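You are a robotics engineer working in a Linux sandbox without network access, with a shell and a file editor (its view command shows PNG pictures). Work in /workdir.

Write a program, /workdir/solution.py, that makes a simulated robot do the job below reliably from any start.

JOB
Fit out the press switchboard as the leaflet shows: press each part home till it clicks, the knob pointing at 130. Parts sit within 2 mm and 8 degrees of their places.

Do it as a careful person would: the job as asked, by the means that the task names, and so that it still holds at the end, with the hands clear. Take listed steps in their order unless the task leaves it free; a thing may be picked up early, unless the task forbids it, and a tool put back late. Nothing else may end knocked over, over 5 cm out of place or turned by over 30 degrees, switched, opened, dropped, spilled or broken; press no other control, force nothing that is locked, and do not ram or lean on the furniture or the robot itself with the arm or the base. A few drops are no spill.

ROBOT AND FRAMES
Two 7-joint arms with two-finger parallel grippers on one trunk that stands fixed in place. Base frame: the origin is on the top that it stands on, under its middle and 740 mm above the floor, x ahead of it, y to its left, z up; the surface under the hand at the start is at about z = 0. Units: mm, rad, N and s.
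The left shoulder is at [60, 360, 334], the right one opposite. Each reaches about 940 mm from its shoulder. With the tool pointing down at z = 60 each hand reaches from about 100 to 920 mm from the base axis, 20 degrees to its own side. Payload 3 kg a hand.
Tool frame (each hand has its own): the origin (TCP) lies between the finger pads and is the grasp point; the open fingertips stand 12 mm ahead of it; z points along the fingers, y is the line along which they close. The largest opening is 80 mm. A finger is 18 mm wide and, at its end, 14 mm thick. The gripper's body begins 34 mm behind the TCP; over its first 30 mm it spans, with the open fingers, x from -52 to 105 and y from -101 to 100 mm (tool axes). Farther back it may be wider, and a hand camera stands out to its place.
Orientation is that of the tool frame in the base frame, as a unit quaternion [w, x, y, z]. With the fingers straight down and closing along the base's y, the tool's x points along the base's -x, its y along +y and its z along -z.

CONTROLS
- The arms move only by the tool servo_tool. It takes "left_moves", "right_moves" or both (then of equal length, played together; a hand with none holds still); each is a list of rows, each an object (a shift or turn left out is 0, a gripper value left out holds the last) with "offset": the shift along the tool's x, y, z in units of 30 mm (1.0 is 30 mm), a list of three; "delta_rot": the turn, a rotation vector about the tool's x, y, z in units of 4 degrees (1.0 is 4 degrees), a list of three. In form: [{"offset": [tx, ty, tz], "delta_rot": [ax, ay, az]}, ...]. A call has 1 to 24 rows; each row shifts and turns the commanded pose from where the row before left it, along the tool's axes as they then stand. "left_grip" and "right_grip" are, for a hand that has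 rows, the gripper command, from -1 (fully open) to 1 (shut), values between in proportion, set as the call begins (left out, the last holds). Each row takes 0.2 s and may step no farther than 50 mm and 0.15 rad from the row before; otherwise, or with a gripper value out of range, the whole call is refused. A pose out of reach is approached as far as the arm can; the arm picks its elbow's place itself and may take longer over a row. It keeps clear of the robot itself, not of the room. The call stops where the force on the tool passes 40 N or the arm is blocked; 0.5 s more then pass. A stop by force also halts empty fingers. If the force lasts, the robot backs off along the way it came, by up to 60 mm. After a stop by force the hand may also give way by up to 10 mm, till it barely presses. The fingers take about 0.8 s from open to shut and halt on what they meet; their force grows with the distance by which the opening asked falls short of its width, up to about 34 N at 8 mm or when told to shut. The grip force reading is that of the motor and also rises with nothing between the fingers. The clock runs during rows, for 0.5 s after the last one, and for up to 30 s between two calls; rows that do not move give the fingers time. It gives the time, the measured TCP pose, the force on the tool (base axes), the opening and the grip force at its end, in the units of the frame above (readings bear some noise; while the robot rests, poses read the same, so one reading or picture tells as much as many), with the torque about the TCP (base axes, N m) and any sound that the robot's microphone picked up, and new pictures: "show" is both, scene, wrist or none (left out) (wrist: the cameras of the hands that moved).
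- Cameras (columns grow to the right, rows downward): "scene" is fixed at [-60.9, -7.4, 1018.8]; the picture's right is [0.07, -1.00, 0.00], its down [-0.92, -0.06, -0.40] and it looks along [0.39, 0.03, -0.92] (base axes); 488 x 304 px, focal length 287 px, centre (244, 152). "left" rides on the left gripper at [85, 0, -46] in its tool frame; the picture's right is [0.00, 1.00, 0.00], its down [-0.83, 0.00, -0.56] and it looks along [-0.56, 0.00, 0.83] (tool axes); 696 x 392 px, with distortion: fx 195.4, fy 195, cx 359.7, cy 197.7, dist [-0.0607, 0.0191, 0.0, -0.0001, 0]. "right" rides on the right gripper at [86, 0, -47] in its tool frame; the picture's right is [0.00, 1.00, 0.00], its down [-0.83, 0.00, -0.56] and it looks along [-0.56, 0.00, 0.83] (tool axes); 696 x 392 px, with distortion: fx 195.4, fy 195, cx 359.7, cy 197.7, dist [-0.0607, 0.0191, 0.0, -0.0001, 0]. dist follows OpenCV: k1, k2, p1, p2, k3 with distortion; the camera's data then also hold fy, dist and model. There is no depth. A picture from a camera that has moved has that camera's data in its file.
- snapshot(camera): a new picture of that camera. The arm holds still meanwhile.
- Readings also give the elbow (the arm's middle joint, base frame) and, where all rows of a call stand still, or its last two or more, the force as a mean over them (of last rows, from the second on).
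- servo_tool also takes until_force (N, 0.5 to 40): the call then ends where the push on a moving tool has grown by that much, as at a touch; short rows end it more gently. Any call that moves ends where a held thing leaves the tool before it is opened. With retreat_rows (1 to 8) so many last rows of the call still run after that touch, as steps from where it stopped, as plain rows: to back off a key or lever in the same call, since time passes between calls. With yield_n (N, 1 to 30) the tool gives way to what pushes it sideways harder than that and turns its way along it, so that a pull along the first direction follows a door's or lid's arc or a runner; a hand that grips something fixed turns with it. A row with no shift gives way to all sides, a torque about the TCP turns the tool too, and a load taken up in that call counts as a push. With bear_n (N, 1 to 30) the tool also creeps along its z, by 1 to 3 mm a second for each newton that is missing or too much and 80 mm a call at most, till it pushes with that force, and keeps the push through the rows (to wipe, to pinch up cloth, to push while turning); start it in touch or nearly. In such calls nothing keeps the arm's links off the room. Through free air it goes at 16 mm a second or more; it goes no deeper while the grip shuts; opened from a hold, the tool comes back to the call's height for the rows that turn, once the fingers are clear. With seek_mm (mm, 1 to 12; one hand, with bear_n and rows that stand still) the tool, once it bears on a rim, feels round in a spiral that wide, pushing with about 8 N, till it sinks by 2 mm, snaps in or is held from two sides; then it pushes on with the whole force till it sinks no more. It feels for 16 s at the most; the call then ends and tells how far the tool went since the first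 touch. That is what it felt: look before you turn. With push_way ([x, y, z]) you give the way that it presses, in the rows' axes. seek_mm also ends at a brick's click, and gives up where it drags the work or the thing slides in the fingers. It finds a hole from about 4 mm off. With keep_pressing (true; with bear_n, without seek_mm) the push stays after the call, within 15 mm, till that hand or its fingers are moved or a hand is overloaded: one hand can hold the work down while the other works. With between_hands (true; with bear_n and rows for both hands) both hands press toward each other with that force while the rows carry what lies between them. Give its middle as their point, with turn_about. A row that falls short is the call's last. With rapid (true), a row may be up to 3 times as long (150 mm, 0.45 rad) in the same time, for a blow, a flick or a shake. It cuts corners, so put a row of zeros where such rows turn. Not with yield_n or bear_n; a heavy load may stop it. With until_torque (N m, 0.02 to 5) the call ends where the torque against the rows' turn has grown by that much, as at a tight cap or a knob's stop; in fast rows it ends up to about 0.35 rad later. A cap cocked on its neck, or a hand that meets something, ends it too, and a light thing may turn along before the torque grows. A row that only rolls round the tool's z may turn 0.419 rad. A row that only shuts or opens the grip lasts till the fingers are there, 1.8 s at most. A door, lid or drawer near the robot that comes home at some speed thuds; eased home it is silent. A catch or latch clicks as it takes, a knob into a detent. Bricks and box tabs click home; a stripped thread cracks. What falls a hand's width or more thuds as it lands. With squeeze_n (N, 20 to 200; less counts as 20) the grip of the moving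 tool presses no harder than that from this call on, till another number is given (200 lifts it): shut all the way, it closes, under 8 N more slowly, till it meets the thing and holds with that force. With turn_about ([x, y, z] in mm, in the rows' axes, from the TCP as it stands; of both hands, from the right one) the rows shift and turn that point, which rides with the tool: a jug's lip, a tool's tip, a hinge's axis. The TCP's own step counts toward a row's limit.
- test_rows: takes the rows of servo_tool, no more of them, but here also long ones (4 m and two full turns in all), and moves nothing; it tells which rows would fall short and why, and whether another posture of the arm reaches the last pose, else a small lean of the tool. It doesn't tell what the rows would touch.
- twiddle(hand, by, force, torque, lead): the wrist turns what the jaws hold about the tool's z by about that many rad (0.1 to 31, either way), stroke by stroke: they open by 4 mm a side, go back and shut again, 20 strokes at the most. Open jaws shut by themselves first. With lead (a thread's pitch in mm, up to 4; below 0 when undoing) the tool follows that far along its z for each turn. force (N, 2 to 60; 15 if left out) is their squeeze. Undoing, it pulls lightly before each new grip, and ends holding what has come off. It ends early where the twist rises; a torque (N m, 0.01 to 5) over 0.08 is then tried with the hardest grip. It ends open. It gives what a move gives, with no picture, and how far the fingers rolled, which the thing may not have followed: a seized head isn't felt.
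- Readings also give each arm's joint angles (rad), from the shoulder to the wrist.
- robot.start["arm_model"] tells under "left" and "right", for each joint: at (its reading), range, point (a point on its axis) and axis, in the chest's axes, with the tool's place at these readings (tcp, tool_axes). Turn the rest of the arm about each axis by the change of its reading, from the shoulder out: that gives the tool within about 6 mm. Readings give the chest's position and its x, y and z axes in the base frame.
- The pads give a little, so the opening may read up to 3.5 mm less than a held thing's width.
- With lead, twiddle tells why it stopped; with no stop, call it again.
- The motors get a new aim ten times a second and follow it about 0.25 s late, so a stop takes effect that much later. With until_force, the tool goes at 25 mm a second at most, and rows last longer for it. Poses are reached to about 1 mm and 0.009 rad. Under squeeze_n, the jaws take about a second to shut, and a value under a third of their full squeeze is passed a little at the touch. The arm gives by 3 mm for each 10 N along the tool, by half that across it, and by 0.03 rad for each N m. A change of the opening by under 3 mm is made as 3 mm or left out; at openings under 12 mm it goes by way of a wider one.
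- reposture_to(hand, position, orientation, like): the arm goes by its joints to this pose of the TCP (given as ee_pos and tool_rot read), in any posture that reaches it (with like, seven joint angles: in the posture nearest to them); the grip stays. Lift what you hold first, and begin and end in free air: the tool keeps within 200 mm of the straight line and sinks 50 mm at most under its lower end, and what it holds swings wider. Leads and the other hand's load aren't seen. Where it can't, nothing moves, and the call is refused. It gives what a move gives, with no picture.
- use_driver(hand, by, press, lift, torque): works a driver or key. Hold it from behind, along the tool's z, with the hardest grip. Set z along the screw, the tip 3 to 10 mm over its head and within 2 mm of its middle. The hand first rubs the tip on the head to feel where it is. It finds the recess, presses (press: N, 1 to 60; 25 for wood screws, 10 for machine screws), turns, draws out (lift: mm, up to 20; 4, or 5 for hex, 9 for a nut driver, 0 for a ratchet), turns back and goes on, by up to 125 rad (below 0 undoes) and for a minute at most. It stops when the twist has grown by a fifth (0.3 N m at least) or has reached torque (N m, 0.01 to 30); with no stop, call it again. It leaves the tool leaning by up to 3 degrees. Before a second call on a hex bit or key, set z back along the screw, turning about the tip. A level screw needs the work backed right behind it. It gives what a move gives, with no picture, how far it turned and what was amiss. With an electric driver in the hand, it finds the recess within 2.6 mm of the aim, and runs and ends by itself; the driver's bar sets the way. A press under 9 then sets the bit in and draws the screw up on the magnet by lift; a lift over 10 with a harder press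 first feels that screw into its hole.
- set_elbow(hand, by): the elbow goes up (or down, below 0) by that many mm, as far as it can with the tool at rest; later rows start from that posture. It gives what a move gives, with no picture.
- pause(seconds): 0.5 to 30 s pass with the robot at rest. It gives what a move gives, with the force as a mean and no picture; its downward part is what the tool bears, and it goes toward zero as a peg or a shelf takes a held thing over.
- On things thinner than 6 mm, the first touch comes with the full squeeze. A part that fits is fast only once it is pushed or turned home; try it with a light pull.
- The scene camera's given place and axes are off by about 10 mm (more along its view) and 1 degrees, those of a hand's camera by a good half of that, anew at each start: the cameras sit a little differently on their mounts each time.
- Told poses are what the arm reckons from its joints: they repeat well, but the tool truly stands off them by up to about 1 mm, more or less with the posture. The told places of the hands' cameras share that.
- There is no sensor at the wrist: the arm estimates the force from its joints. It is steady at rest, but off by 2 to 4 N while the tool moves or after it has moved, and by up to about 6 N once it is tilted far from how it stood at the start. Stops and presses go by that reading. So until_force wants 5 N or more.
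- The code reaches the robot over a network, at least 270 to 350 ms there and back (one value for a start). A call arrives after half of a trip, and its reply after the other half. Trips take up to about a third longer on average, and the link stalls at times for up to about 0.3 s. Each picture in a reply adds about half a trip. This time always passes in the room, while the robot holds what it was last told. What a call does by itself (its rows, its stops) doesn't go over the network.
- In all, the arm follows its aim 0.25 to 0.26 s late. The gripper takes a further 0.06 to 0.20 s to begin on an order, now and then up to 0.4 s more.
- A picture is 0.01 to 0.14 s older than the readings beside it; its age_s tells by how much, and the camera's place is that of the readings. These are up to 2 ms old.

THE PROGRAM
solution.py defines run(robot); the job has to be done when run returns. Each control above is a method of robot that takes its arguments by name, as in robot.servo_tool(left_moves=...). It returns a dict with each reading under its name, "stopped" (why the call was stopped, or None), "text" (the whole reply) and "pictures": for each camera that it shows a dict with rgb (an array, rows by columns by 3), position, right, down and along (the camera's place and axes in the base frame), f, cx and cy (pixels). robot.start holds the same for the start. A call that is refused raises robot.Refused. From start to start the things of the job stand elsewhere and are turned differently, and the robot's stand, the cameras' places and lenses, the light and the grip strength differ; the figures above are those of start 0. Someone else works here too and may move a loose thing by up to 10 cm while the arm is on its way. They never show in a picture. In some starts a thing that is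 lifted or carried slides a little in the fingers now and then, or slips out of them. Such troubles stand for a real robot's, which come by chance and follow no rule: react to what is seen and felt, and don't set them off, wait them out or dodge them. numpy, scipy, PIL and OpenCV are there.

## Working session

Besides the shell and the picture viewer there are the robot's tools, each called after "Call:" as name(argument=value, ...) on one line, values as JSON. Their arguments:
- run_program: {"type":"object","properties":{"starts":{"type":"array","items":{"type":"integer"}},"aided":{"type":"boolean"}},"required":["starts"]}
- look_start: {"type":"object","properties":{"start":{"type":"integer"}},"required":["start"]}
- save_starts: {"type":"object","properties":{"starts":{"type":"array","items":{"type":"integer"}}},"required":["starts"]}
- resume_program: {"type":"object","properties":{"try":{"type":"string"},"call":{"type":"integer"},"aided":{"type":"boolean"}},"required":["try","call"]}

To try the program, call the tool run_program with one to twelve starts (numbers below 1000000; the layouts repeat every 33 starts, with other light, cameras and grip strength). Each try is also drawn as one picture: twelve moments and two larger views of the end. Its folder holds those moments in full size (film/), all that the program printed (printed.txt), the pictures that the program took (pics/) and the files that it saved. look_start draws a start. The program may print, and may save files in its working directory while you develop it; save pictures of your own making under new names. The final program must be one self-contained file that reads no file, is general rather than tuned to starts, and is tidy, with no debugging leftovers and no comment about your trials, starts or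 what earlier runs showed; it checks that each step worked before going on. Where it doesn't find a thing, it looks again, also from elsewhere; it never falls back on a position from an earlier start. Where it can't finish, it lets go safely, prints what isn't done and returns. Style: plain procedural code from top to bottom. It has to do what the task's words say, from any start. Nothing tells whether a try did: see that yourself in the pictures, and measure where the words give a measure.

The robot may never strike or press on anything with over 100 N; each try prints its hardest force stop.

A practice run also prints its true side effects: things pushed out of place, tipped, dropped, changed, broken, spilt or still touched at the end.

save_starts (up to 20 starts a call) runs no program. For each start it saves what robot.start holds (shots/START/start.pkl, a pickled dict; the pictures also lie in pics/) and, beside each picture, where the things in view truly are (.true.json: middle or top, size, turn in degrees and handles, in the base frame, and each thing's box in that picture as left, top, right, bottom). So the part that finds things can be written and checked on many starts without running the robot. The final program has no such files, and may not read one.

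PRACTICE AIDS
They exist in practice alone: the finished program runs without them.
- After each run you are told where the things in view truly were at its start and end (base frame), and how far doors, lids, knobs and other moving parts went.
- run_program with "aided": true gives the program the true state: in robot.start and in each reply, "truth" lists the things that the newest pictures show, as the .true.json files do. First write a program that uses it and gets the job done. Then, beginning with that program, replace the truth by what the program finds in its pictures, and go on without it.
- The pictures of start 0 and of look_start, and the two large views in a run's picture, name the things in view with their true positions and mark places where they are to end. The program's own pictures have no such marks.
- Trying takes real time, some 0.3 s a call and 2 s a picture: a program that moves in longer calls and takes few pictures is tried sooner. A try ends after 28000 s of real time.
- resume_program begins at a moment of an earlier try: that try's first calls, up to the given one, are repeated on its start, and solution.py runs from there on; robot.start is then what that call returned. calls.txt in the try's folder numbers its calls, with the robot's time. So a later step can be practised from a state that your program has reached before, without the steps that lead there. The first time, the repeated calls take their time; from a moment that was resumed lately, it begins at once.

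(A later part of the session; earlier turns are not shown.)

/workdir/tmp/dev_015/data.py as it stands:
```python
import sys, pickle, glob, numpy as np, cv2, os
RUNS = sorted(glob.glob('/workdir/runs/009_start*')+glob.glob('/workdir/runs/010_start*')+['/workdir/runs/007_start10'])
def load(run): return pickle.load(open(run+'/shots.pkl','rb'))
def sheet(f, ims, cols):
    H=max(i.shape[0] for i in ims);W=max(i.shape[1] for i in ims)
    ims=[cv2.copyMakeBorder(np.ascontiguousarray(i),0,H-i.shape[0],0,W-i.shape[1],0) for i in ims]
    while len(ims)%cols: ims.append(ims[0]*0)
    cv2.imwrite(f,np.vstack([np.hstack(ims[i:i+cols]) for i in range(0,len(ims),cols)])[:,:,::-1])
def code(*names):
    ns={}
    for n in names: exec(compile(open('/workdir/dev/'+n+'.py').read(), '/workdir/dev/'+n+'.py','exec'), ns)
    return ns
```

```bash
cd /workdir; cat dev/p5_plan.py
```

```text
# ---------------------------------------------------------------- choosing grips

# Where a part can be taken: the axis along which the jaws close and two corners of what lies between them.
LAMP_GRIPS = [(1, (-4, -10.7, 0), (4, 10.7, 14)), (2, (-4.5, -4.5, -11), (4.5, 4.5, 18))]
GRIPS = {"fuse": [(0, (-22, -6.5, 8), (22, 6.5, 25)), (0, (-30, -11, 0), (30, 11, 8)), (1, (-20, -7.2, 8), (20, 7.2, 25)),
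                  (1, (-28, -12, 0), (28, 12, 8)), (2, (-12, -6.5, 0), (12, 6.5, 26))],
         "relay": [(0, (-18, -13, 2), (18, 13, 40)), (1, (-16, -15, 2), (16, 15, 40))]
         + [(2, (x - 4, y - 4, -11), (x + 4, y + 4, 42)) for x, y in RELAY_PINS],
         "timer": [(0, (-22, -20, 2), (22, 20, 54)), (1, (-20, -22, 2), (20, 22, 54))]
         + [(2, (x - 4, y - 4, -11), (x + 4, y + 4, 56)) for x, y in TIMER_PINS],
         "red lamp": LAMP_GRIPS, "green lamp": LAMP_GRIPS,
         "knob": [(1, (-4, -16, 0), (4, 16, 16)), (2, (-10, -10, 0), (10, 10, 20))],
         "cover": [(0, (-14.5, -29, 0), (14.5, 29, 22)), (1, (-14, -29.5, 0), (14, 29.5, 22))]}
# A grasp: the tool's pose in the part's frame and at the pick, the width held, the opening that clears the whole
# part, and a number shared by the grasps that differ by a shift alone.
GRASP = np.dtype([("tool", float, (4, 4)), ("pick", float, (4, 4)), ("width", float), ("spread", float),
                  ("cost", float), ("family", int)])
FLOOR = [block([-500, -500, -50], [500, 500, 0])]
LIFT, HOVER = 85.0, 45.0


@functools.cache
def grasp_table(kind):
    """All ways to hold a part; they cost less the more of the pads bears on it and the nearer to its middle."""
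    cells, points, found = lattice(np.arange(-8.5, 9), [0], np.arange(-8.5, 9)), HULLS[kind]["points"], []
    for axis, low, high in GRIPS[kind]:
        middle, half, face = np.add(low, high) / 2, np.subtract(high, low) / 2, np.arange(3) != axis
        closing, across = np.eye(3)[axis], np.eye(3)[face]
        centres = middle + lattice(*(np.linspace(-h - 3, h + 3, 11 + 2 * (h > 6)) for h in half[face])) @ across
        in_the_way = [shape["points"] for shape in SHAPES[kind]
                      if np.abs(shape["points"][:, axis] - middle[axis]).max() > half[axis] + 2]
        spread = min(80, 2 * np.abs(points[:, axis] - middle[axis]).max() + 11)
        for lean, roll in itertools.product(np.radians(np.arange(0, 360, 4)), (1, -1)):
            ahead = [np.sin(lean), -np.cos(lean)] @ across
            rot = np.column_stack([np.cross(roll * closing, ahead), roll * closing, ahead])
            spots = centres[:, None] + cells @ rot.T
            touch = np.all(np.abs(spots - middle) < half, axis=2)
            area = np.maximum(touch.sum(1), 1)
            off = (spots * touch[..., None]).sum(1) / area[:, None] - SHAPES[kind][0]["middle"]
            good = (area > 58) & ((centres - 3 * ahead) @ ahead - (points @ ahead).min() < 28)
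            for solid_points in in_the_way:
                over = (spots > solid_points.min(0) - 1.5) & (spots < solid_points.max(0) + 1.5)
                good &= ~over[..., face].all(2).any(1)
            grasps = np.zeros(good.sum(), GRASP)
            grasps["tool"] = pose(rot=rot)
            grasps["tool"][:, :3, 3] = centres[good] - 3 * ahead
            grasps["cost"] = (110 / area + np.abs(off) @ (face / [6, 6, 30]))[good] + (axis == 2)
            grasps["width"], grasps["spread"], grasps["family"] = 2 * half[axis], spread, len(found)
            found.append(grasps)
    return np.concatenate(found)


def tightness(tools, widths, spreads, blocks):
    """How little room the hand has at each of some tool poses; infinite where it might touch something."""
    costs, widths, spreads = np.broadcast_arrays(np.full(len(tools), np.inf), widths, spreads)
    downward = (tools[:, 2, 2] < -0.15) & (np.abs(tools[:, 2, 1]) < 0.55) & off_feet(tools)
    for width, spread in set(zip(widths[downward], spreads[downward])):
        which = np.nonzero(downward & (widths == width) & (spreads == spread))[0]
        shut, body = hand_points(width)
        fingers = np.vstack([shut, hand_points(spread)[0]])
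        costs[which] = 0
        for points, least, enough, weight in ((fingers[::19], 1.3, 2, 0), (body[::13], 4, 5, 0), (fingers, 1.3, 4, 1), (body, 4, 14, 1)):
            if len(which):
                placed = points @ tools[which, :3, :3].transpose(0, 2, 1) + tools[which, None, :3, 3]
                room = clearance(placed, blocks, far=enough)
                costs[which] += np.where(room > least, weight * ((enough - room) / (enough - least)) ** 2, np.inf)
                which = which[room > least]
    return costs


def cheapest(grasps, extra):
    """The grasps that remain possible once a cost is added to each, the cheapest first."""
    grasps = grasps[np.isfinite(extra)]
    grasps["cost"] += extra[np.isfinite(extra)]
    return grasps[np.argsort(grasps["cost"])]


def distinct(grasps):
    return grasps[np.sort(np.unique(grasps["family"], return_index=True)[1])]


def pickings(kind, at, blocks):
    """The grasps that can take a part where it lies. Round parts are taken from any side, and jaws that would
    have to close on a slant may also close on the level."""
    spins = [0.0]
    if kind in ROUND:
        spins = np.arctan2(-at[2, 1], -at[2, 0]) + np.arange(6 if abs(at[2, 2]) > 0.7 else 1) * np.pi / 6
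    found, middle = [], middle_of(kind, at)
    for spin, axis in itertools.product(spins, range(3)):
        frame, table = at @ pose(rot=about(2, spin)), grasp_table(kind)
        closing = frame[:3, axis]
        slant = np.arcsin(np.clip(closing[2], -1, 1))
        for righted in ([] if abs(slant) > 0.6 else [0] if abs(slant) < 0.1 else [0, 1]):
            stance = nudged(frame, np.append([0, 0, 0], righted * slant * unit(np.cross(UP, closing))), middle)
            grasps = table[(np.abs(table["tool"][:, axis, 1]) > 0.5) & (table["tool"][:, :3, 2] @ stance[2, :3] < -0.15)]
            grasps["pick"], grasps["tool"] = stance @ grasps["tool"], pose(rot=about(2, spin)) @ grasps["tool"]
            grasps["family"] += 10000 * len(found)
            grasps["cost"] += 2 * righted
            found.append(grasps)
    grasps = np.concatenate(found)
    return cheapest(grasps, tightness(grasps["pick"], grasps["width"], grasps["spread"], blocks))


def puttings(grasps, target, blocks, seated):
    """Those of some grasps that can also let go of the part at a target; upright ones cost less."""
    tools = target @ grasps["tool"]
    spreads = grasps["width"] + 8 if seated else grasps["spread"]
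    return cheapest(grasps, tightness(tools, grasps["width"], spreads, blocks) + (1 + tools[:, 2, 2]) * (3 if seated else 1))


def failures(job, hand, tool):
    """How often a hand has already failed at about this tool pose."""
    return sum(arm == hand and np.all(np.less(gap(at, tool), (15, 0.3))) for arm, at in job["failed"])


def ways_down(job, hand, tool, height, blocks):
    """The postures from which an arm can come down on a tool pose from a height, and how hard that is in each."""
    key = hand, height, *(tool[:3] * [20, 20, 20, 0.1]).round().ravel()
    if key not in job["ways"]:
        joints, costs = rated_postures(hand, [shifted(tool, height * UP), tool], blocks)
        easy = costs < costs.min(initial=np.inf) + 5
        job["ways"][key] = joints[easy], costs[easy] / 2 + 4 * failures(job, hand, tool)
    return job["ways"][key]


def easiest_leg(job, legs, blocks, hands, seated, worst=np.inf):
    """Of some (cost, grasp, pick, target), the one that an arm does most easily; None if there is none below worst."""
    best = None
    for (cost, grasp, pick, target), hand in itertools.product(sorted(legs, key=lambda leg: leg[0]), hands):
        if cost >= worst:
            break
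        ends, end_costs = ways_down(job, hand, target @ grasp["tool"], HOVER if seated else LIFT, blocks)
        if cost + end_costs.min(initial=np.inf) >= worst:
            continue
        starts, start_costs = (ends, np.zeros(len(ends))) if pick is None else ways_down(job, hand, pick, LIFT, blocks)
        sweeps = np.linalg.norm((starts[:, None] - ends) * [0.7, 1, 0.7, 1, 1, 1, 0.5], axis=2)
        costs = cost + start_costs[:, None] + end_costs + 0.8 * np.maximum(0, sweeps - 1.5)
        if costs.min(initial=np.inf) < worst:
            worst, (i, j) = costs.min(), np.unravel_index(costs.argmin(), costs.shape)
            best = {"hand": hand, "grasp": grasp, "pick": pick, "target": target, "postures": (starts[i], ends[j]),
                    "cost": worst, "seated": seated}
    return best


def seat_poses(job, kind):
    """The poses in which a part fits the next free seat of its kind."""
    seat = next(seat for wanted, seat in job["to do"] if wanted == kind)
    count = {"fuse": 2, "cover": 2, "red lamp": 20, "green lamp": 20}.get(kind, 1)
    return [job["board"] @ pose(seat, about(2, 2 * np.pi * k / count)) for k in range(count)]


def seating_legs(job, kind, grasps, blocks):
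    """The ways to seat a part in some grasps; the knob is best held so that the camera sees its pointer."""
    if kind == "knob":
        facing = unit((grasps["tool"] @ CAMERA)[:, :3, 3] - 20 * UP)[:, 2]
        grasps = cheapest(grasps, 10 * np.maximum(0, 0.6 - facing))
    return [(grasp["cost"], grasp, grasp["pick"], target) for target in seat_poses(job, kind)
            for grasp in distinct(puttings(grasps, target, blocks, True))]


def standing(blocks, ground=MAT_TOP):
    """The blocks that rise above some ground."""
    return [(frame, half) for frame, half in blocks if frame[2, 3] + np.abs(frame[2, :3]) @ half > ground + 5]


def free_spots(job, kind, blocks):
    """Roomy places on the mat or the bench, well off the mat's edge and the arms' feet, some in easy reach of each arm."""
    places = lattice(np.arange(-240, 101, 20), np.arange(-440, 461, 20), [0])
    beyond = (np.abs(places[:, :2]) - [140, 380]).max(1)
    places[:, 2] = MAT_TOP * (beyond < 0)
    places = carry(job["board"], places[np.abs(beyond) > HULLS[kind]["radius"] + 25 * (beyond > 0) + 5])
    room = clearance(places[:, None] + 10 * UP, standing(blocks) + job["reserved"], far=130)
    distances = [np.linalg.norm((places - SHOULDER[hand])[:, :2], axis=1) for hand in HANDS]
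    usable, spots = (room > HULLS[kind]["radius"] + 10) & (np.minimum(*distances) > 245), []
    for distance in distances:
        merit = np.where(usable, room - np.maximum(0, np.abs(distance - 440) - 120), -np.inf)
        for _ in range(6):
            best = merit.argmax()
            spots += [places[best]] * bool(merit[best] > -300 and not any((places[best] == spot).all() for spot in spots))
            merit[np.linalg.norm(places - places[best], axis=1) < 90] = -np.inf
    return spots


def carrying_cost(job, *places):
    """A cost for the length of a way, and more for its stretch over the switchboard."""
    way = carry(inverse(job["board"]), np.linspace(places[:-1], places[1:], 20))
    over = np.all(np.abs(way[..., :2]) < [115, 160], axis=2).mean(0)
    return np.linalg.norm(np.diff(places, axis=0), axis=1) @ (0.0007 + 0.003 * over)


def layings(job, kind, grasps, way, down, blocks, hands):
    """For a part that is to rest on way instead of down: its pose on the floor, the pose to let go in, some grasps.

    Where the hand can't turn it all the way, it is left to tip over by the rest.
    """
    flat = laid(kind, np.eye(3), way, np.zeros(3), 0.0)
    for lowest in unit([way, way.round(), way + 0.2 * down, way + 0.4 * down]):
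        release = laid(kind, flat[:3, :3], lowest, np.zeros(3), 0.0)
        found = (grasp for grasp in distinct(puttings(grasps, release, FLOOR, False))
                 if any((ways_down(job, hand, grasp["pick"], LIFT, blocks)[1] < 6).any() for hand in hands))
        found = [grasp for k, grasp in zip(range(37), found) if k in (0, 1, 2, 3, 6, 10, 16, 24, 36)]
        if found or way @ down < -0.5:
            break
    found = np.array(found, GRASP)
    found["cost"] += 5 * gap(flat, release)[1]
    return flat, release, found


def best_laying(job, part, grasps, blocks, hands, worst):
    """The leg that lays the part down where it is best taken to its seat from, or else on another face or spot."""
    kind, down = part["kind"], -part["pose"][2, :3]
    moves = np.array([pose(spot, about(2, yaw)) for spot in free_spots(job, kind, blocks) for yaw in np.arange(12) * np.pi / 6])
    here, seat = part["pose"][:3, 3], seat_poses(job, kind)[0][:3, 3]
    detours = np.array([carrying_cost(job, here, at[:3, 3], seat) for at in moves]) - carrying_cost(job, here, seat)
    options = []
    for way in rest_ways(kind, down):
        flat, release, firsts = layings(job, kind, grasps, way, down, blocks, hands)
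        if not len(firsts):
            continue
        onward, seconds = seating_legs(job, kind, pickings(kind, flat, FLOOR), blocks), []
        for hand in job["hands"]:
            legs = [(cost, grasp, None, target) for cost, grasp, _, target in onward]
            for _ in range(3):
                leg = easiest_leg(job, legs, blocks, [hand], True)
                seconds += [leg] * bool(leg)
                legs = [other_leg for other_leg in legs if leg and other_leg[1]["family"] != leg["grasp"]["family"]]
        both = np.concatenate([firsts, np.array([leg["grasp"] for leg in seconds], GRASP)])
        tools = [release @ grasp["tool"] for grasp in firsts] + [flat @ leg["grasp"]["tool"] for leg in seconds]
        extra = np.array([tightness(moves @ tool, width, spread, blocks) - tightness(tool[None], width, spread, FLOOR)
                          for tool, width, spread in zip(tools, both["width"], both["spread"])]).T
        extra[:, :len(firsts)] += detours[:, None]
        for at, costs in zip(moves, extra + both["cost"]):
            there = [(cost, grasp, grasp["pick"], at @ release) for cost, grasp in zip(costs, firsts)]
            onward = [(cost, leg["grasp"], at @ flat @ leg["grasp"]["tool"], leg["target"]) for cost, leg in zip(costs[len(firsts):], seconds)]
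            stuck = 18 + 4 * (way @ down > 0.9)
            options.append((costs[:len(firsts)].min() + costs[len(firsts):].min(initial=stuck), there, onward, stuck))
    best, weighed = None, 0
    for least, there, onward, stuck in sorted(options, key=lambda option: option[0]):
        weighed += best is not None
        if least >= worst or (weighed > 150 and best["onward"]):
            break
        second = easiest_leg(job, onward, blocks, job["hands"], True, worst - min(leg[0] for leg in there))
        rest = second["cost"] if second else stuck
        first = easiest_leg(job, there, blocks, hands, False, worst - rest)
        if first:
            worst = first["cost"] + rest
            best = {**first, "cost": worst, "onward": second}
    return best


def plan_leg(job, part, grasps=None, hands=None, may_seat=True):
    """What to do next with a part, or with one that a hand holds in a given grasp: seat it, or lay it down anew."""
    blocks, hands, job["ways"] = obstacles(job, part), hands or job["hands"], {}
    for give in (0, 20, 45):
        if grasps is None or not len(grasps):
            grasps = pickings(part["kind"], part["pose"], obstacles(job, part, give))
    due = may_seat and part["kind"] == job["to do"][0][0]
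    direct = easiest_leg(job, seating_legs(job, part["kind"], grasps, blocks), blocks, hands, True) if due else None
    if cost_of(direct) < 7:
        return direct
    return best_laying(job, part, grasps, blocks, hands, cost_of(direct)) or direct


def slides(job, part, blocks):
    """The straight ways on which a part can slide, as (merit, shift): the roomier their end, the better."""
    points = np.vstack([carry(frame, half * lattice(*[np.linspace(-1, 1, 5)] * 3))
                        for frame, half in part_blocks(part["kind"], part["pose"])])
    middle, walls = middle_of(part["kind"], part["pose"]), standing(blocks, points[:, 2].min())
    shifts = np.arange(0, 121, 8)[:, None] * about(2, np.arange(24) * np.pi / 12)[:, None, :, 0]
    room = clearance(points + shifts[:, :, None], walls)
    free = np.logical_and.accumulate(room > np.clip(room[:, :1] - 0.5, -3, 1), axis=1)
    shifts = shifts[:, 3::3][free[:, 3::3]]
    shifts = shifts[np.all(np.abs(carry(inverse(job["board"]), middle + shifts)[:, :2] - [-60, 0]) < [230, 470], axis=1)]
    if not len(shifts):
        return []
    to_feet = np.min([np.linalg.norm((middle + shifts - foot)[:, :2], axis=1) for foot in SHOULDER.values()], axis=0)
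    merits = clearance((middle + shifts)[:, None], walls + job["reserved"], far=80) + np.minimum(to_feet, 260)
    return sorted(zip(merits - 0.1 * np.linalg.norm(shifts, axis=1), shifts), key=lambda slide: -slide[0])


def push_starts(part, way):
    """Tool poses just behind a part from which the closed fingers can push it one way, and their costs."""
    middle, points = middle_of(part["kind"], part["pose"]), carry(part["pose"], HULLS[part["kind"]]["points"])
    rows = lattice((0, 0.2, 0.45, 0.8), np.arange(8) * np.pi / 4, np.arange(12) * np.pi / 6, (3, 17), (0, -11, 11))
    tilt, bearing, yaw, height, aside = rows[(rows[:, 0] > 0) | (rows[:, 1] == 0)].T
    heading = about(2, np.arctan2(way[1], way[0]))
    tools = np.tile(np.eye(4), (len(tilt), 1, 1))
    rots = tools[:, :3, :3] = heading @ about(2, bearing) @ about(1, tilt) @ about(2, yaw - bearing) @ about(0, np.pi)
    tools[:, :3, 3] = middle - 6 * rots[:, :, 2] + aside[:, None] * heading[:, 1] - 18 * way
    tools[:, 2, 3] = points[:, 2].min() + height - (rots[:, 2] @ hand_points(0)[0].T).min(1)
    own = part_blocks(part["kind"], part["pose"])
    touching = reached = ~np.isfinite(tightness(tools, 0, 0, own))
    for _ in range(13):
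        tools[touching, :3, 3] -= 4 * way
        touching = touching.copy()
        touching[touching] = ~np.isfinite(tightness(tools[touching], 0, 0, own))
    costs = 4 * (1 - np.cos(tilt)) + np.abs(np.sin(2 * yaw)) + height / 8 + np.abs(aside) / 6
    return tools[reached & ~touching], costs[reached & ~touching]


def shoving(job, starts, costs, shift, blocks):
    """The easiest way to push along a shift from one of some tool poses; None if there is none."""
    for share in np.linspace(0, 1, int(np.linalg.norm(shift) / 16) + 2):
        tools = starts.copy()
        tools[:, :3, 3] += share * shift
        extra = tightness(tools, 0, 0, blocks)
        starts, costs = starts[np.isfinite(extra)], (costs + extra / 3)[np.isfinite(extra)]
    best = None
    for k, hand in itertools.product(np.argsort(costs)[:100], job["hands"]):
        if costs[k] + 1 >= cost_of(best):
            break
        tools = [shifted(starts[k], by) for by in (LIFT * UP, 0, shift, shift + LIFT * UP)]
        joints, strains = rated_postures(hand, tools, blocks)
        cost = costs[k] + strains.min(initial=np.inf) / 2 + 4 * failures(job, hand, starts[k])
        if cost < cost_of(best):
            best = {"hand": hand, "pick": starts[k], "shift": shift, "postures": [joints[strains.argmin()]], "cost": cost}
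    return best


def plan_shove(job, part):
    """A push that leaves a part where it is easier to take; None if there is none."""
    blocks, kind, legs = obstacles(job, part), part["kind"], []
    starts = functools.cache(lambda way: push_starts(part, np.array(way)))
    lowest = carry(part["pose"], HULLS[kind]["points"])[:, 2].min()
    for merit, shift in slides(job, part, blocks)[:60]:
        leg = shoving(job, *starts(tuple(unit(shift).round(4))), shift, blocks)
        if leg:
            end = shifted(part["pose"], shift + (ground_under(job["board"], middle_of(kind, part["pose"]) + shift) - lowest) * UP)
            takes = [(grasp["cost"], grasp, None, end) for grasp in distinct(pickings(kind, end, blocks))]
            ease = min(15, cost_of(easiest_leg(job, takes, blocks, job["hands"], False, 15)))
            legs.append({**leg, "target": end, "cost": leg["cost"] + ease - merit / 15})
            log(job, "  slide", shift, "merit %.0f ease %.1f" % (merit, ease), describe(job, leg)) if job.get("talk") else 0  # DEV
        if len(legs) == 8:
            break
    return min(legs, key=cost_of, default=None)


def cost_of(leg):
    return leg["cost"] if leg else np.inf


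def loose_parts(job):
    return [part for part in job["parts"] if part["pose"] is not None and not part["seated"]]


def in_the_way(job, part, worst):
    """The loose parts that block a much easier plan for a part; the room that this plan needs is kept free."""
    wish = plan_leg({**job, "parts": [thing for thing in job["parts"] if thing["seated"]]}, part)
    if cost_of(wish) + 3 >= worst:
        return []
    last = wish.get("onward") or wish
    tools, grasps = np.array([wish["pick"], last["target"] @ last["grasp"]["tool"]]), np.array([wish["grasp"], last["grasp"]], GRASP)
    job["reserved"] += [block([-52, -102, -116], [108, 102, 12], tool @ pose(40 * UP * k)) for tool in tools for k in (0, -1)]
    costs = [(tightness(tools, grasps["width"], grasps["spread"], part_blocks(thing["kind"], thing["pose"])).sum(), thing)
             for thing in loose_parts(job) if thing is not part]
    return [thing for cost, thing in costs if cost > 1]


def leg_or_shove(job, part, leg):
    """A push in place of a leg, where there is none or the part has been missed twice running."""
    return leg if leg and part["misses"] % 3 < 2 else plan_shove(job, part) or leg


def next_leg(job, kind):
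    """The part to move next, with its leg: one of this kind, or one that is in its way."""
    wanted = [part for part in loose_parts(job) if part["kind"] == kind]
    plans = sorted(((part, plan_leg(job, part)) for part in wanted), key=lambda plan: cost_of(plan[1]) + 3 * plan[0]["misses"])
    log(job, "plans", kind, [describe(job, leg) for _, leg in plans])  # DEV
    least = min((cost_of(leg) for _, leg in plans), default=0)
    blockers = ((blocker, plan_leg(job, blocker)) for part in wanted if least > 9 for blocker in in_the_way(job, part, least))
    for part, leg in itertools.chain(blockers, plans):
        leg = leg_or_shove(job, part, leg)
        if part["kind"] != kind or (leg and "shift" in leg): log(job, "clearing", part["kind"], describe(job, leg))  # DEV
        if leg:
            return part, leg
    return None, None
```

```bash
cd /workdir; cat dev/p6_task.py
```

```text
# ---------------------------------------------------------------- looking round

# Where the camera is held and what it is turned to, in the switchboard's frame, for the left hand; mirrored for the right.
BOARD_VIEWS = [((-40, 250, 300), (-20, 220, 0)), ((0, 130, 220), (20, 10, 60)), ((-110, 0, 220), (10, 0, 60)),
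               ((90, 20, 230), (20, 20, 60)), ((0, -120, 230), (20, 0, 60)), ((120, 120, 220), (20, 30, 60)),
               ((-110, 150, 240), (0, 40, 60)), ((20, 100, 300), (0, 70, 60))]
SEARCH_VIEWS = [[((-40, 300, 300), (-40, 290, 0)), ((-140, 110, 280), (-100, 130, 0))],
                [((60, 370, 250), (40, 380, 0)), ((-170, 350, 250), (-170, 350, 0)), ((70, 150, 260), (80, 130, 0))],
                [((-60, 520, 330), (-60, 520, 0)), ((-220, 170, 330), (-250, 170, 0)), ((120, 240, 300), (200, 220, 0))]]


def look(job, hand, eye, target):
    """A view from a place toward a target; None if the hand can't get there."""
    for _, joints, tool in viewpoints(job, hand, np.array(eye, float), target, airspace(job))[:3]:
        if travel(job, hand, joints, tool):
            return take_view(job, hand)
    return None


def look_on_board(job, hand, side, eye, target):
    mirror = [1, 1 if side == "left" else -1, 1]
    return look(job, hand, *carry(job["board"], np.array([eye, target]) * mirror))


def calibrate(job, hand, views):
    """Fit the hand camera's mount and the switchboard's pose to views all round it; the pose, or None."""
    level = pose(job["board"][:3, 3] * [1, 1, 0], about(2, turn_vector(job["board"][:3, :3])[2]))
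    ground, good, places = [(UNDERLAY + [TABLE], level)], [], []
    for view in itertools.chain(list(views), (look_on_board(job, hand, hand, *ends) for ends in BOARD_VIEWS)):
        if view:
            views += [view] * all(view is not known for known in views)
            fits = [fit(job, [view], SWITCHBOARD, shifted(level, way * view["told"][:3, 2]), ground, (20, 14, 10, 7, 5, 3, 2))
                    for way in (-12, 0, 12)]
            board, share, _ = max(fits, key=lambda result: result[2])
            good, places = (good + [view], places + [board[:3, 3]]) if share > 0.35 else (good, places)
            if len(good) == 6:
                break
    while len(good) > 2:
        system = np.vstack([np.hstack([np.eye(3), -view["told"][:3, :3]]) for view in good])
        ties = np.diag([0, 0, 0.3, 0.05, 0.05, 0.03])
        both = np.linalg.solve(system.T @ system + ties ** 2, system.T @ np.concatenate(places))
        misses = np.linalg.norm((system @ both).reshape(-1, 3) - places, axis=1)
        if misses.max() < 4:
            job["mount"][hand] = pose(both[3:])
            board, share, _ = fit(job, good, SWITCHBOARD, pose(both[:3], level[:3, :3]), ground, (7, 5, 3, 2, 2),
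                                  np.diag([20, 20, 2, 0.003, 0.003, 0.1]), level, calibrate=True)
            log(job, "calibrated", hand, len(good), "%.2f" % share, misses, board[:3, 3], job["mount"][hand][:3, 3])  # DEV
            return board if share > 0.3 else None
        del good[misses.argmax()], places[misses.argmax()]
    return None


def find_board(job):
    """Find the switchboard and bring both hands' reckoning into line with it; the views taken, or None."""
    for hand, y in (("right", -220), ("left", 150), ("right", -480), ("left", 400), ("right", -50)):
        job["board"], job["mount"][hand] = None, pose()
        views = list(filter(None, [look(job, hand, [300, y, 450], [365, y, 0])]))
        board, match = spot_board(job, views[0]) if views else (None, 0)
        if match > 0.5:
            job["board"] = board
            job["board"] = calibrate(job, hand, views)
        if job["board"] is not None:
            break
    else:
        return None
    hand, more = other(hand), []
    board = calibrate(job, hand, more)
    if board is None:
        job["hands"] = [other(hand)]
        return views
    shift = job["shift"][hand] = job["board"][:3, 3] - board[:3, 3]
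    job["aim"][hand] = shifted(job["aim"][hand], shift)
    return views + [{**view, "told": shifted(view["told"], shift), "tool": shifted(view["tool"], shift)} for view in more]


def close_ups(job, place):
    """Views of a place from different sides, one after the other, by the hand that gets round it more easily."""
    blocks, bench, choices = airspace(job), bench_of(job), []
    for hand in job["hands"]:
        ways = []
        for angle in np.arange(8) * np.pi / 4:
            for slope, distance in ((0.6, 160), (0.35, 200)):
                back = about(2, angle) @ about(1, slope) @ UP
                hidden = cast(bench, place + back * distance, -back[None])[0][0] < distance - 25
                found = [] if hidden else viewpoints(job, hand, place + back * distance, place, blocks)
                if found:
                    ways.append((found[0][0] + 4 * (0.6 - slope), angle, *found[0][1:]))
                    break
        order = []
        while ways:
            order.append(min(ways, key=lambda way: way[0] + 8 * max([np.cos(way[1] - taken[1]) for taken in order] + [0])))
            ways = [way for way in ways if way is not order[-1]]
        parked = np.abs(joints_of(job, hand) - PARKED).max() < 0.4
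        choices.append((sum(way[0] for way in order[:3]) + 6 * max(0, 4 - len(order)) + 3 * parked, hand, order))
    _, hand, order = min(choices, key=lambda choice: choice[0])
    for _, _, joints, tool in order:
        if travel(job, hand, joints, tool):
            yield take_view(job, hand)


def measure(job, part, place, guess=None):
    """Take the part's exact pose from close views of a place; False if it isn't there."""
    views = []
    for view in close_ups(job, place):
        views.append(view)
        if len(views) == 1 and guess is None and not touching_planes(job, views, part, place):
            break
        if len(views) >= (4 if part["kind"] == "knob" else 3):
            at, share = pose_from_views(job, views, part, place, guess)
            log(job, "measured", part["kind"], view["hand"], "%.2f" % share, at is not None and (carry(inverse(job["board"]), middle_of(part["kind"], at)), -at[2, :3], job["dev"]))  # DEV
            if share > 0.27:
                lowest = min(carry(at, HULLS[part["kind"]]["points"]), key=lambda point: point[2])
                sunk = ground_under(job["board"], lowest) - lowest[2]
                part["pose"] = shifted(at, UP * sunk * (0 < sunk < 5))
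                return True
            if share < 0.15 or len(views) > 4:
                break
    return False


def search_views(job, stage):
    views = []
    for side in sorted(HANDS, key=lambda hand: -np.abs(joints_of(job, hand) - PARKED).max()):
        for places in SEARCH_VIEWS[stage]:
            views += [look_on_board(job, side, side, *places) or look_on_board(job, other(side), side, *places)]
    return list(filter(None, views))


def find_parts(job, needed, views=()):
    """Measure every loose part whose pose isn't known, looking farther and farther for those of the needed kind."""
    views = list(views)
    for part in job["parts"]:
        if part["pose"] is None and part["guess"] is not None:
            measure(job, part, middle_of(part["kind"], part["guess"]), part["guess"])
        part["guess"] = None
    for stage in range(len(SEARCH_VIEWS) + 1):
        lost = [part for part in job["parts"] if part["pose"] is None]
        if not lost or (stage > 1 and all(part["kind"] != needed for part in lost)):
            return
        if stage < len(SEARCH_VIEWS) and (stage or not views):
            views += search_views(job, stage)
        elif stage:
            views = search_views(job, 0) + search_views(job, 1)
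        for part in lost:
            places = [place for score, place in sightings(job, views, part)[:2 + stage] if score > 0.06]
            log(job, "sightings", part["kind"], [carry(inverse(job["board"]), place)[:2] for place in places])  # DEV
            any(measure(job, part, place) for place in places)


def forget(part, guess):
    part["pose"], part["guess"] = None, guess


def still_there(job, view, part):
    """The part's pose as a new view shows it; None if the view shows that it has been moved."""
    at, share, evidence = fit(job, [view], SHAPES[part["kind"]], part["pose"], scenery(job, part), (4, 2, 2),
                              np.diag([1.5, 1.5, 0.3, 0.005, 0.005, 0.02]))
    log(job, "  still", part["kind"], "%.2f %.0f" % (share, evidence), brief(at, part["pose"]))  # DEV
    if (share < 0.2 and evidence < -8) or gap(at, part["pose"])[0] > 5:
        return None
    return at if share > 0.25 else part["pose"]


# ---------------------------------------------------------------- handling the parts

def reach(job, hand, tool, height, posture):
    """Bring the tool to a height over a pose, in a posture from which it can go straight down to it."""
    above = shifted(tool, height * UP)
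    if np.all(np.less(gap(job["aim"][hand], above), (40, 0.25))):
        if move(job, hand, above, 10, until_force=15) and in_reach(job, hand, tool):
            return True
    for near, pull in ((posture, 3), (joints_of(job, hand), 0.5), (PARKED, 0.25)):
        joints = best_posture(hand, [above, tool], obstacles(job), near, pull)[0]
        if joints is None or let_slip(job, hand):
            return False
        if travel(job, hand, joints, above) and in_reach(job, hand, shifted(tool, -1.5 * UP)):
            return True
    return False


def settle(job, hand, goal):
    """Take out what is left of the tool's distance from a goal."""
    miss = goal[:3, 3] - measured(job, hand)[:3, 3]
    if 0.35 < np.linalg.norm(miss) < 4:
        move(job, hand, shifted(job["aim"][hand], miss))


def rise(job, hand, height):
    """Lift the tool; where the arm can't go straight up, on a slant away from its foot."""
    start = job["aim"][hand]
    away = unit((start[:3, 3] - SHOULDER[hand]) * [1, 1, 0])
    for slant in (0, 0, 0.2, 0.5):
        move(job, hand, shifted(start, height * (UP + slant * away)), 15)
        if measured(job, hand)[2, 3] > start[2, 3] + height - 15:
            return
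        log(job, "rise failed", hand, job["now"]["stopped"], brief(measured(job, hand), start))  # DEV


def nothing_moved(job, hand, part, place):
    """Look once more at a part and its neighbours; those that have been moved are forgotten."""
    view = take_view(job, hand)
    near = [thing for thing in loose_parts(job) if np.linalg.norm(thing["pose"][:3, 3] - place) < 200]
    for thing, at in [(thing, still_there(job, view, thing)) for thing in near]:
        if at is None and not thing["doubted"]:
            forget(thing, thing["pose"])
        elif at is not None and thing is part:
            part["pose"] = at
        thing["doubted"] = at is None
    return all(thing["pose"] is not None for thing in near)


def grip(job, hand, tool, grasp):
    """Shut the jaws on a part and lift it; False, and the jaws open again, if it isn't between them or sticks."""
    settle(job, hand, tool)
    set_opening(job, hand, 0)
    log(job, "  gripped", opening(job, hand), grasp["width"], job["now"][hand + "_force"])  # DEV
    if abs(opening(job, hand) - grasp["width"]) < 3 + 0.12 * grasp["width"]:
        move(job, hand, shifted(tool, 14 * UP), 7, until_force=12)
        log(job, "  lifted", brief(measured(job, hand), tool), job["now"]["stopped"], job["now"][hand + "_force"])  # DEV
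        if measured(job, hand)[2, 3] > tool[2, 3] + 10:
            job["held"][hand] = grasp["width"]
            return True
    set_opening(job, hand, grasp["spread"])
    return False


def shove(job, hand, tool, shift):
    """Push gently along a shift and draw back a little; False if the part wouldn't slide."""
    move(job, hand, shifted(tool, shift), 5, until_force=8)
    log(job, "  shoved", brief(measured(job, hand), tool), job["now"]["stopped"], job["now"][hand + "_force"])  # DEV
    gone = gap(measured(job, hand), tool)[0]
    move(job, hand, shifted(job["aim"][hand], -min(gone, 6) * unit(shift)))
    return gone > 15


def begin_leg(job, part, leg):
    """Take or push a part as planned, unless it or a neighbour has been moved; the hand ends up in the air."""
    hand, tool, before, done = leg["hand"], leg["pick"], part["pose"], False
    set_opening(job, hand, leg["grasp"]["spread"] if "grasp" in leg else 0)
    if reach(job, hand, tool, LIFT, leg["postures"][0]):
        if not nothing_moved(job, hand, part, tool[:3, 3]):
            return
        tool = part["pose"] @ inverse(before) @ tool
        forget(part, part["pose"])
        if move(job, hand, shifted(tool, 40 * UP), until_force=15) or not job["now"]["stopped"]:
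            move(job, hand, tool, 8, until_force=15)
        log(job, "  at pick", brief(measured(job, hand), tool), job["now"]["stopped"], job["now"][hand + "_force"])  # DEV
        if gap(measured(job, hand), tool)[0] < 3:
            done = grip(job, hand, tool, leg["grasp"]) if "grasp" in leg else shove(job, hand, tool, leg["shift"])
        if done and "shift" in leg:
            forget(part, leg["target"])
        rise(job, hand, tool[2, 3] + LIFT - job["aim"][hand][2, 3])
    part["misses"] = 0 if done else part["misses"] + 1
    job["failed"] += [(hand, tool)] * (not done)


def has_slid(job, view, part, grasp):
    """Whether a view shows that the held part no longer sits in the hand as it was taken."""
    at, axes = view["tool"] @ inverse(grasp), view["tool"][:3, :3]
    spread = np.kron(np.eye(2), axes) * [1, 0.8, 1, 0.005, 0.01, 0.005]
    fits = [fit(job, [view], SHAPES[part["kind"]], shifted(at, axes @ shift), scenery(job, part), (3, 2, 2), spread, at)
            for shift in lattice((-1.5, 1.5), [0], (-1.5, 1.5))]
    _, share, evidence = max(fits, key=lambda result: result[2])
    log(job, "  in hand", "%.2f %.0f" % (share, evidence), "SLID" * bool(share < 0.25 and evidence < -8))  # DEV
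    return share < 0.25 and evidence < -8


def board_correction(job, view, part, grasp):
    """The small move that takes the switchboard from its known pose to where this view shows it."""
    others = [(UNDERLAY + [TABLE], job["board"]), (SHAPES[part["kind"]], view["tool"] @ inverse(grasp))] + scenery(job, part)[1:]
    board, share, _ = fit(job, [view], SWITCHBOARD, job["board"], others, (3, 2, 2), np.diag([0.7, 0.7, 0.4, 0.001, 0.001, 0.003]))
    log(job, "  board", "%.2f" % share, brief(board, job["board"]))  # DEV
    return board @ inverse(job["board"]) if share > 0.3 else pose()


def clicked(job):
    return any(word in sound for sound in job["heard"] for word in ("snap", "click"))


def knob_seen(job, hand, part, at, shifts):
    """The knob's pose near a given one, with its pointer as a new view shows it; None if it isn't made out."""
    view = take_view(job, hand)
    spread = np.kron(np.eye(2), at[:3, :3]) * [1, 1, 1, 0.02, 0.02, 0.3]
    body = max((fit(job, [view], SHAPES["knob"][:3], shifted(at, shift), scenery(job, part), (3, 2, 2), spread)
                for shift in shifts), key=lambda result: result[2])[0]
    fits = [fit(job, [view], SHAPES["knob"], start, scenery(job, part), (2, 2, 2), spread)
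            for start in (at, pointer_turned(job, [view], at), pointer_turned(job, [view], body))]
    found, share, _ = max(fits, key=lambda result: result[2])
    log(job, "  pointer", [(round(r[2]), round(np.degrees(turn_vector((inverse(at) @ r[0])[:3, :3]))[2], 1)) for r in fits], brief(found, at), "%.2f" % share)  # DEV
    return found if share > 0.27 else None


def aim_pointer(job, part, hand, grasp, above):
    """Turn the held knob till it is seen to lie as at a pose above its seat; the grasp is corrected."""
    for _ in range(3):
        tool = measured(job, hand)
        at = tool @ inverse(grasp["tool"])
        seen = knob_seen(job, hand, part, at, lattice((-4, 0, 4), [0], (-4, 0, 4)) @ tool[:3, :3].T)
        if seen is None:
            return
        grasp["tool"] = inverse(seen) @ tool
        move(job, hand, above @ grasp["tool"], 10, until_force=15)
        if gap(at, seen)[1] < 0.05:
            return


def feel_in(job, part, hand, grasp, target, width):
    """Feel the held part into its socket, searching so many mm wide; how far it then stands above its seat."""
    above = shifted(target, (19 if part["kind"] == "cover" else 14) * UP)
    move(job, hand, above @ grasp["tool"], 10, until_force=15)
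    if part["kind"] == "knob":
        aim_pointer(job, part, hand, grasp, above)
    tool = target @ grasp["tool"]
    settle(job, hand, above @ grasp["tool"])
    log(job, "  at lead", brief(measured(job, hand), above @ grasp["tool"]), job["now"]["stopped"])  # DEV
    hold_still(job, hand, 10, bear_n=8 if part["kind"] == "knob" else 12, seek_mm=width, push_way=(-tool[2, :3]).tolist())
    job["aim"][hand] = measured(job, hand)
    log(job, "  pushed", brief(measured(job, hand), tool), job["heard"], job["now"]["stopped"], job["now"]["text"][-330:].replace("\n", " / "))  # DEV
    return (measured(job, hand)[:3, 3] - tool[:3, 3])[2]


def come_over(job, part):
    """Bring closed fingertips over a part that stands in its socket; the hand and its pose in touch, or None."""
    top = carry(part["pose"], [0, 0, HULLS[part["kind"]]["points"][:, 2].max() + 12])
    tools = np.array([pose(top, about(2, yaw) @ about(0, np.pi)) for yaw in np.arange(24) * np.pi / 12])
    blocks = obstacles(job, part)
    room = tightness(tools, 0, 0, blocks)
    ways = [(hand, tool, cost, *best_posture(hand, [shifted(tool, HOVER * UP), tool], blocks, joints_of(job, hand)))
            for hand in job["hands"] for tool, cost in zip(tools, room) if np.isfinite(cost)]
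    ways = [way for way in ways if way[3] is not None]
    for _ in range(5 if ways else 0):
        hand, tool, _, joints, _ = min(ways, key=lambda way: way[2] + way[4] + 4 * failures(job, *way[:2]))
        set_opening(job, hand, 0)
        if reach(job, hand, tool, HOVER, joints):
            return hand, tool
        job["failed"].append((hand, tool))
    return None


def press_home(job, part):
    """Press on the top of a part till it clicks, provided that it is felt there and, if the knob, points right."""
    hand, tool = come_over(job, part) or (None, None)
    if hand and part["kind"] == "knob":
        seen = knob_seen(job, hand, part, part["pose"], [2 * UP, 5 * UP])
        if seen is not None and abs(turn_vector((inverse(part["pose"]) @ seen)[:3, :3])[2]) > 0.075:
            return
    if hand:
        if move(job, hand, shifted(tool, 11 * UP), 10, until_force=15):
            move(job, hand, shifted(tool, -4 * UP), 1, until_force=6)
        log(job, "  touched", brief(measured(job, hand), tool), job["heard"], job["now"]["stopped"], job["now"][hand + "_force"])  # DEV
        for force in (18, 30):
            if not clicked(job) and -2 < (measured(job, hand) - tool)[2, 3] < 10:
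                hold_still(job, hand, 8, bear_n=force)
                job["aim"][hand] = measured(job, hand)
        log(job, "  pressed", brief(measured(job, hand), tool), job["heard"], job["now"]["stopped"], job["now"][hand + "_force"])  # DEV
        rise(job, hand, HOVER + 20)


def let_go(job, hand, spread, height):
    set_opening(job, hand, spread)
    job["held"][hand] = None
    rise(job, hand, height)


def lay_down(job, part, hand, grasp, tool):
    """Lower the held part toward a tool pose till it touches, and let go of it."""
    if move(job, hand, shifted(tool, 35 * UP), 15, until_force=15):
        move(job, hand, shifted(tool, 0.5 * UP), 6, until_force=10)
    log(job, "  laid", brief(measured(job, hand), tool), job["now"]["stopped"])  # DEV
    forget(part, tool @ inverse(grasp["tool"]))
    let_go(job, hand, grasp["spread"], LIFT)


def seat_part(job, part, hand, grasp, seat):
    """Put the part that is held over its socket in, let go and press it home; False if it didn't go in."""
    for width in (4, 7):
        view = take_view(job, hand)
        if has_slid(job, view, part, grasp["tool"]):
            return False
        job["heard"].clear()
        target = board_correction(job, view, part, grasp["tool"]) @ seat
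        proud = feel_in(job, part, hand, grasp, target, width)
        if let_slip(job, hand):
            return False
        if clicked(job) or proud < 6:
            let_go(job, hand, grasp["width"] + 8, HOVER + 20)
            part["pose"] = target
            if not clicked(job):
                press_home(job, part)
            part["seated"] = clicked(job)
            if not part["seated"]:
                forget(part, shifted(target, proud * UP))
            return True
        rise(job, hand, HOVER - proud)
    return False


def deliver(job, part, leg):
    """Carry the held part to its target, and seat it or lay it down there; plan anew where that fails."""
    hand, grasp, first, may_seat = leg["hand"], leg["grasp"].copy(), leg, True
    for _ in range(5):
        tool = leg["target"] @ grasp["tool"]
        if not reach(job, hand, tool, HOVER if leg["seated"] else LIFT, leg["postures"][1]):
            job["failed"] += [(hand, tool)] * (not let_slip(job, hand))
        elif not leg["seated"]:
            return lay_down(job, part, hand, grasp, tool)
        elif seat_part(job, part, hand, grasp, leg["target"]):
            return
        else:
            may_seat = False
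        if let_slip(job, hand):
            break
        grasp["cost"], grasp["pick"] = 0, first["pick"]
        held = {**part, "pose": measured(job, hand) @ inverse(grasp["tool"])}
        leg = plan_leg(job, held, np.array([grasp]), [hand], may_seat)
        log(job, "replan", describe(job, leg))  # DEV
        if not leg:
            break
    back = not let_slip(job, hand) and reach(job, hand, first["pick"], LIFT, first["postures"][0])
    below = shifted(measured(job, hand), (5 - measured(job, hand)[2, 3]) * UP)
    log(job, "gave up", part["kind"], opening(job, hand), back, measured(job, hand)[:3, 3], job["heard"], job["now"]["stopped"])  # DEV
    if let_slip(job, hand):
        job["held"][hand] = None
        forget(part, shifted(below, 15 * UP) @ inverse(grasp["tool"]))
        rise(job, hand, max(0, 140 - measured(job, hand)[2, 3]))
    else:
        lay_down(job, part, hand, grasp, first["pick"] if back else below)


def fit_part(job, kind):
    """Get a part of this kind into its seat; True once it has clicked home."""
    job["reserved"] = []
    for _ in range(14):
        find_parts(job, kind)
        part, leg = next_leg(job, kind)
        if not leg:
            return False
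        begin_leg(job, part, leg)
        if job["held"][leg["hand"]]:
            deliver(job, part, leg)
        if part["seated"]:
            return True
    return False


def start_job(robot):
    job = {"robot": robot, "now": robot.start, "heard": [], "failed": [], "board": None, "hands": HANDS, "to do": list(SEATS),
           "held": dict.fromkeys(HANDS), "shift": dict.fromkeys(HANDS, np.zeros(3)), "mount": dict.fromkeys(HANDS, pose()),
           "parts": [{"kind": kind, "pose": None, "guess": None, "doubted": False, "misses": 0, "seated": False} for kind, _ in SEATS]}
    job["aim"] = {hand: measured(job, hand) for hand in HANDS}
    job["camera to tool"] = {hand: inverse(told_camera(robot.start["pictures"][hand])) @ job["aim"][hand] for hand in HANDS}
    return job


def run(robot):
    job = start_job(robot)
    for hand in HANDS:
        x, y, _ = job["aim"][hand][:3, 3]
        if x > 420:
            move(job, hand, pose([420, y + 0.35 * (SHOULDER[hand][1] - y), 370], job["aim"][hand][:3, :3]), 30)
    views = find_board(job)
    to_do = job["to do"]
    if views:
        find_parts(job, to_do[0][0], views)
        while to_do and fit_part(job, to_do[0][0]):
            to_do.pop(0)
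    for hand in HANDS:
        travel(job, hand, PARKED)
    print("Not done: " + ", ".join(kind for kind, _ in to_do) if to_do else "All parts have clicked home.")
```

```bash
cd /workdir; cat dev/lib.py tmp/drop.py dev/devtools.py
```

```text
import sys; sys.path.insert(0,'/workdir/dev')
from data import *
import time,re
globals().update(NS:=code('p1_geom','devtools','p2_models','p3_arm','p4_vision','p5_plan','p6_task'))
np.set_printoptions(precision=2,suppress=True,linewidth=170)
NS['log']=lambda job,*w: print(*w)
def stream(run):
    out=[None]
    with open(glob.glob('/workdir/runs/'+run)[0]+'/views.pkl','rb') as f:
        while True:
            try: v,j=pickle.load(f)
            except EOFError: return out
            v['rgb']=v['rgb'].astype(np.float32); j.update(reserved=[],failed=[],hands=HANDS,heard=[],ways={}); [p.setdefault('misses',0) for p in j['parts']]; out.append((v,j))
def pic(v,text=''):
    im=(255*(v['rgb']/255)**0.8).astype(np.uint8); cv2.putText(im,text,(3,16),0,.55,(255,255,0),1); return im
def overlay(job,view,shapes,frame,others,half=None,sc=2,reach=2,at=None,text=''):
    cam=camera_of(job,view); e=outline(view,cam,shapes,frame,others,2.5)
    im=(255*(view['rgb']/255)**0.75).astype(np.uint8); o=np.zeros(2)
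    if half:
        c=np.round(project(view,cam,frame[:3,3] if at is None else at)); o=c-half
        im=cv2.getRectSubPix(im,(2*half+1,2*half+1),(float(c[0]),float(c[1])))
    im=cv2.resize(im,None,fx=sc,fy=sc,interpolation=cv2.INTER_CUBIC)
    if len(e['points']):
        off,cl=find_edges(view,e,reach)
        for p,a,b in zip(e['pixels'],off,cl):
            q=np.round((p-o+.5)*sc-.5).astype(int)
            cv2.circle(im,(int(q[0]),int(q[1])),1,(0,255,255) if abs(a)<0.7 and b>.25 else (255,0,255),-1)
    cv2.putText(im,text,(2,12),0,0.42,(255,255,0),1)
    return im

class Dropped(Exception): pass
real_seat = seat_part
PANEL_VIEWS = [((-90, 70, 270), (-10, 50, 60)), ((-90, -70, 270), (-10, -50, 60)), ((80, 0, 280), (10, 0, 60))]
def seat_part(job, part, hand, grasp, seat):
    rng = job["rng"]
    if part["kind"] == "fuse" and job["skip"]:
        job["skip"] -= 1
        return real_seat(job, part, hand, grasp, seat)
    place = carry(job["board"], [rng.uniform(-60, 60), rng.uniform(-110, 120), rng.uniform(125, 150)])
    rise(job, hand, 20)
    move(job, hand, pose(place, job["aim"][hand][:3, :3]), 15, until_force=15)
    let_go(job, hand, 80, 30)
    part["pose"] = part["guess"] = None
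    first = job["count"] + 1
    for ends in PANEL_VIEWS:
        look_on_board(job, hand, hand, *ends) or look_on_board(job, other(hand), hand, *ends)
    truth = job["robot"].snapshot(camera=hand)["truth"]
    spots = [np.array(t["centre"], float) for t in truth if NAMES[part["kind"]] in t["name"]]
    spots = [s for s in spots if all(np.linalg.norm(s - middle_of(p["kind"], p["pose"])) > 12 for p in job["parts"] if p["pose"] is not None)]
    second = job["count"] + 1
    if spots:
        list(itertools.islice(close_ups(job, spots[0] + rng.normal(0, 4, 3)), 4))
        log(job, "DROP", part["kind"], first, second, job["count"], spots[0].tolist())
        part["pose"] = pose(spots[0] - HULLS[part["kind"]]["middle"]) if part["kind"] == "fuse" else None
        part["seated"] = True
    raise Dropped

def run(robot):
    job = start_job(robot)
    job["rng"] = np.random.default_rng(int(abs(robot.start["left_ee_pos"][0]) * 10))
    job["skip"] = job["rng"].integers(2)
    for hand in HANDS:
        x, y, _ = job["aim"][hand][:3, 3]
        if x > 420:
            move(job, hand, pose([420, y + 0.35 * (SHOULDER[hand][1] - y), 370], job["aim"][hand][:3, :3]), 30)
    find_parts(job, "fuse", find_board(job))
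    try:
        while fit_part(job, "fuse"):
            job["to do"].pop(0)
    except Dropped:
        pass
    job["to do"] = SEATS[6:]
    try:
        fit_part(job, "knob")
    except Dropped:
        pass


import pickle, time as _time  # DEV
np.set_printoptions(precision=1, suppress=True, linewidth=170)  # DEV
NAMES = {'fuse': 'fuse', 'relay': 'relay', 'timer': 'timer', 'red lamp': 'red pilot', 'green lamp': 'green pilot', 'knob': 'knob', 'cover': 'cover'}  # DEV
def log(job, *words):  # DEV
    with open("log.txt", "a") as f: print("[%.0f|%.0f|v%d]" % (job["now"]["time"], _time.process_time(), job.get("count", 0)), *words, file=f)  # DEV
def keep_view(job, view):  # DEV
    job["count"] = job.get("count", 0) + 1  # DEV
    with open("views.pkl", "ab") as f: pickle.dump(({**view, "rgb": view["rgb"].astype(np.uint8)}, {k: job[k] for k in ("board", "mount", "shift", "held", "now", "aim", "camera to tool", "to do")} | {"parts": [{k: v for k, v in p.items() if k != "views"} for p in job["parts"]], "now": {k: v for k, v in job["now"].items() if k != "pictures"}}), f)  # DEV
def brief(a, b):  # DEV
    return "%s %s" % (a[:3, 3] - b[:3, 3], np.degrees(turn_vector(a[:3, :3] @ b[:3, :3].T)))  # DEV
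def describe(job, w):  # DEV
    f = lambda t: '%s%.0f' % ('c' if t[2, 0] < 0 else 'b', np.degrees(np.arccos(-t[2, 2]))) if t is not None else '-'  # DEV
    if not w: return "none"  # DEV
    if "shift" in w: return "%s pushing %s cost %.1f %s z %.0f" % (w["hand"], w["shift"], w["cost"], f(w["pick"]), w["pick"][2, 3])  # DEV
    b = w['target'] @ w['grasp']['tool']  # DEV
    s = '%s w%.0f cost %.1f %s>%s az%.0f' % (w['hand'], w['grasp']['width'], w['cost'], f(w['pick']), f(b), np.degrees(np.arctan2(-b[1, 2], -b[0, 2])))  # DEV
    return s + (' lay %s %s THEN %s' % (carry(inverse(job['board']), w['target'][:3, 3]).round(), -w['target'][2, :3], describe(job, w['onward'])) if 'onward' in w else '')  # DEV
```

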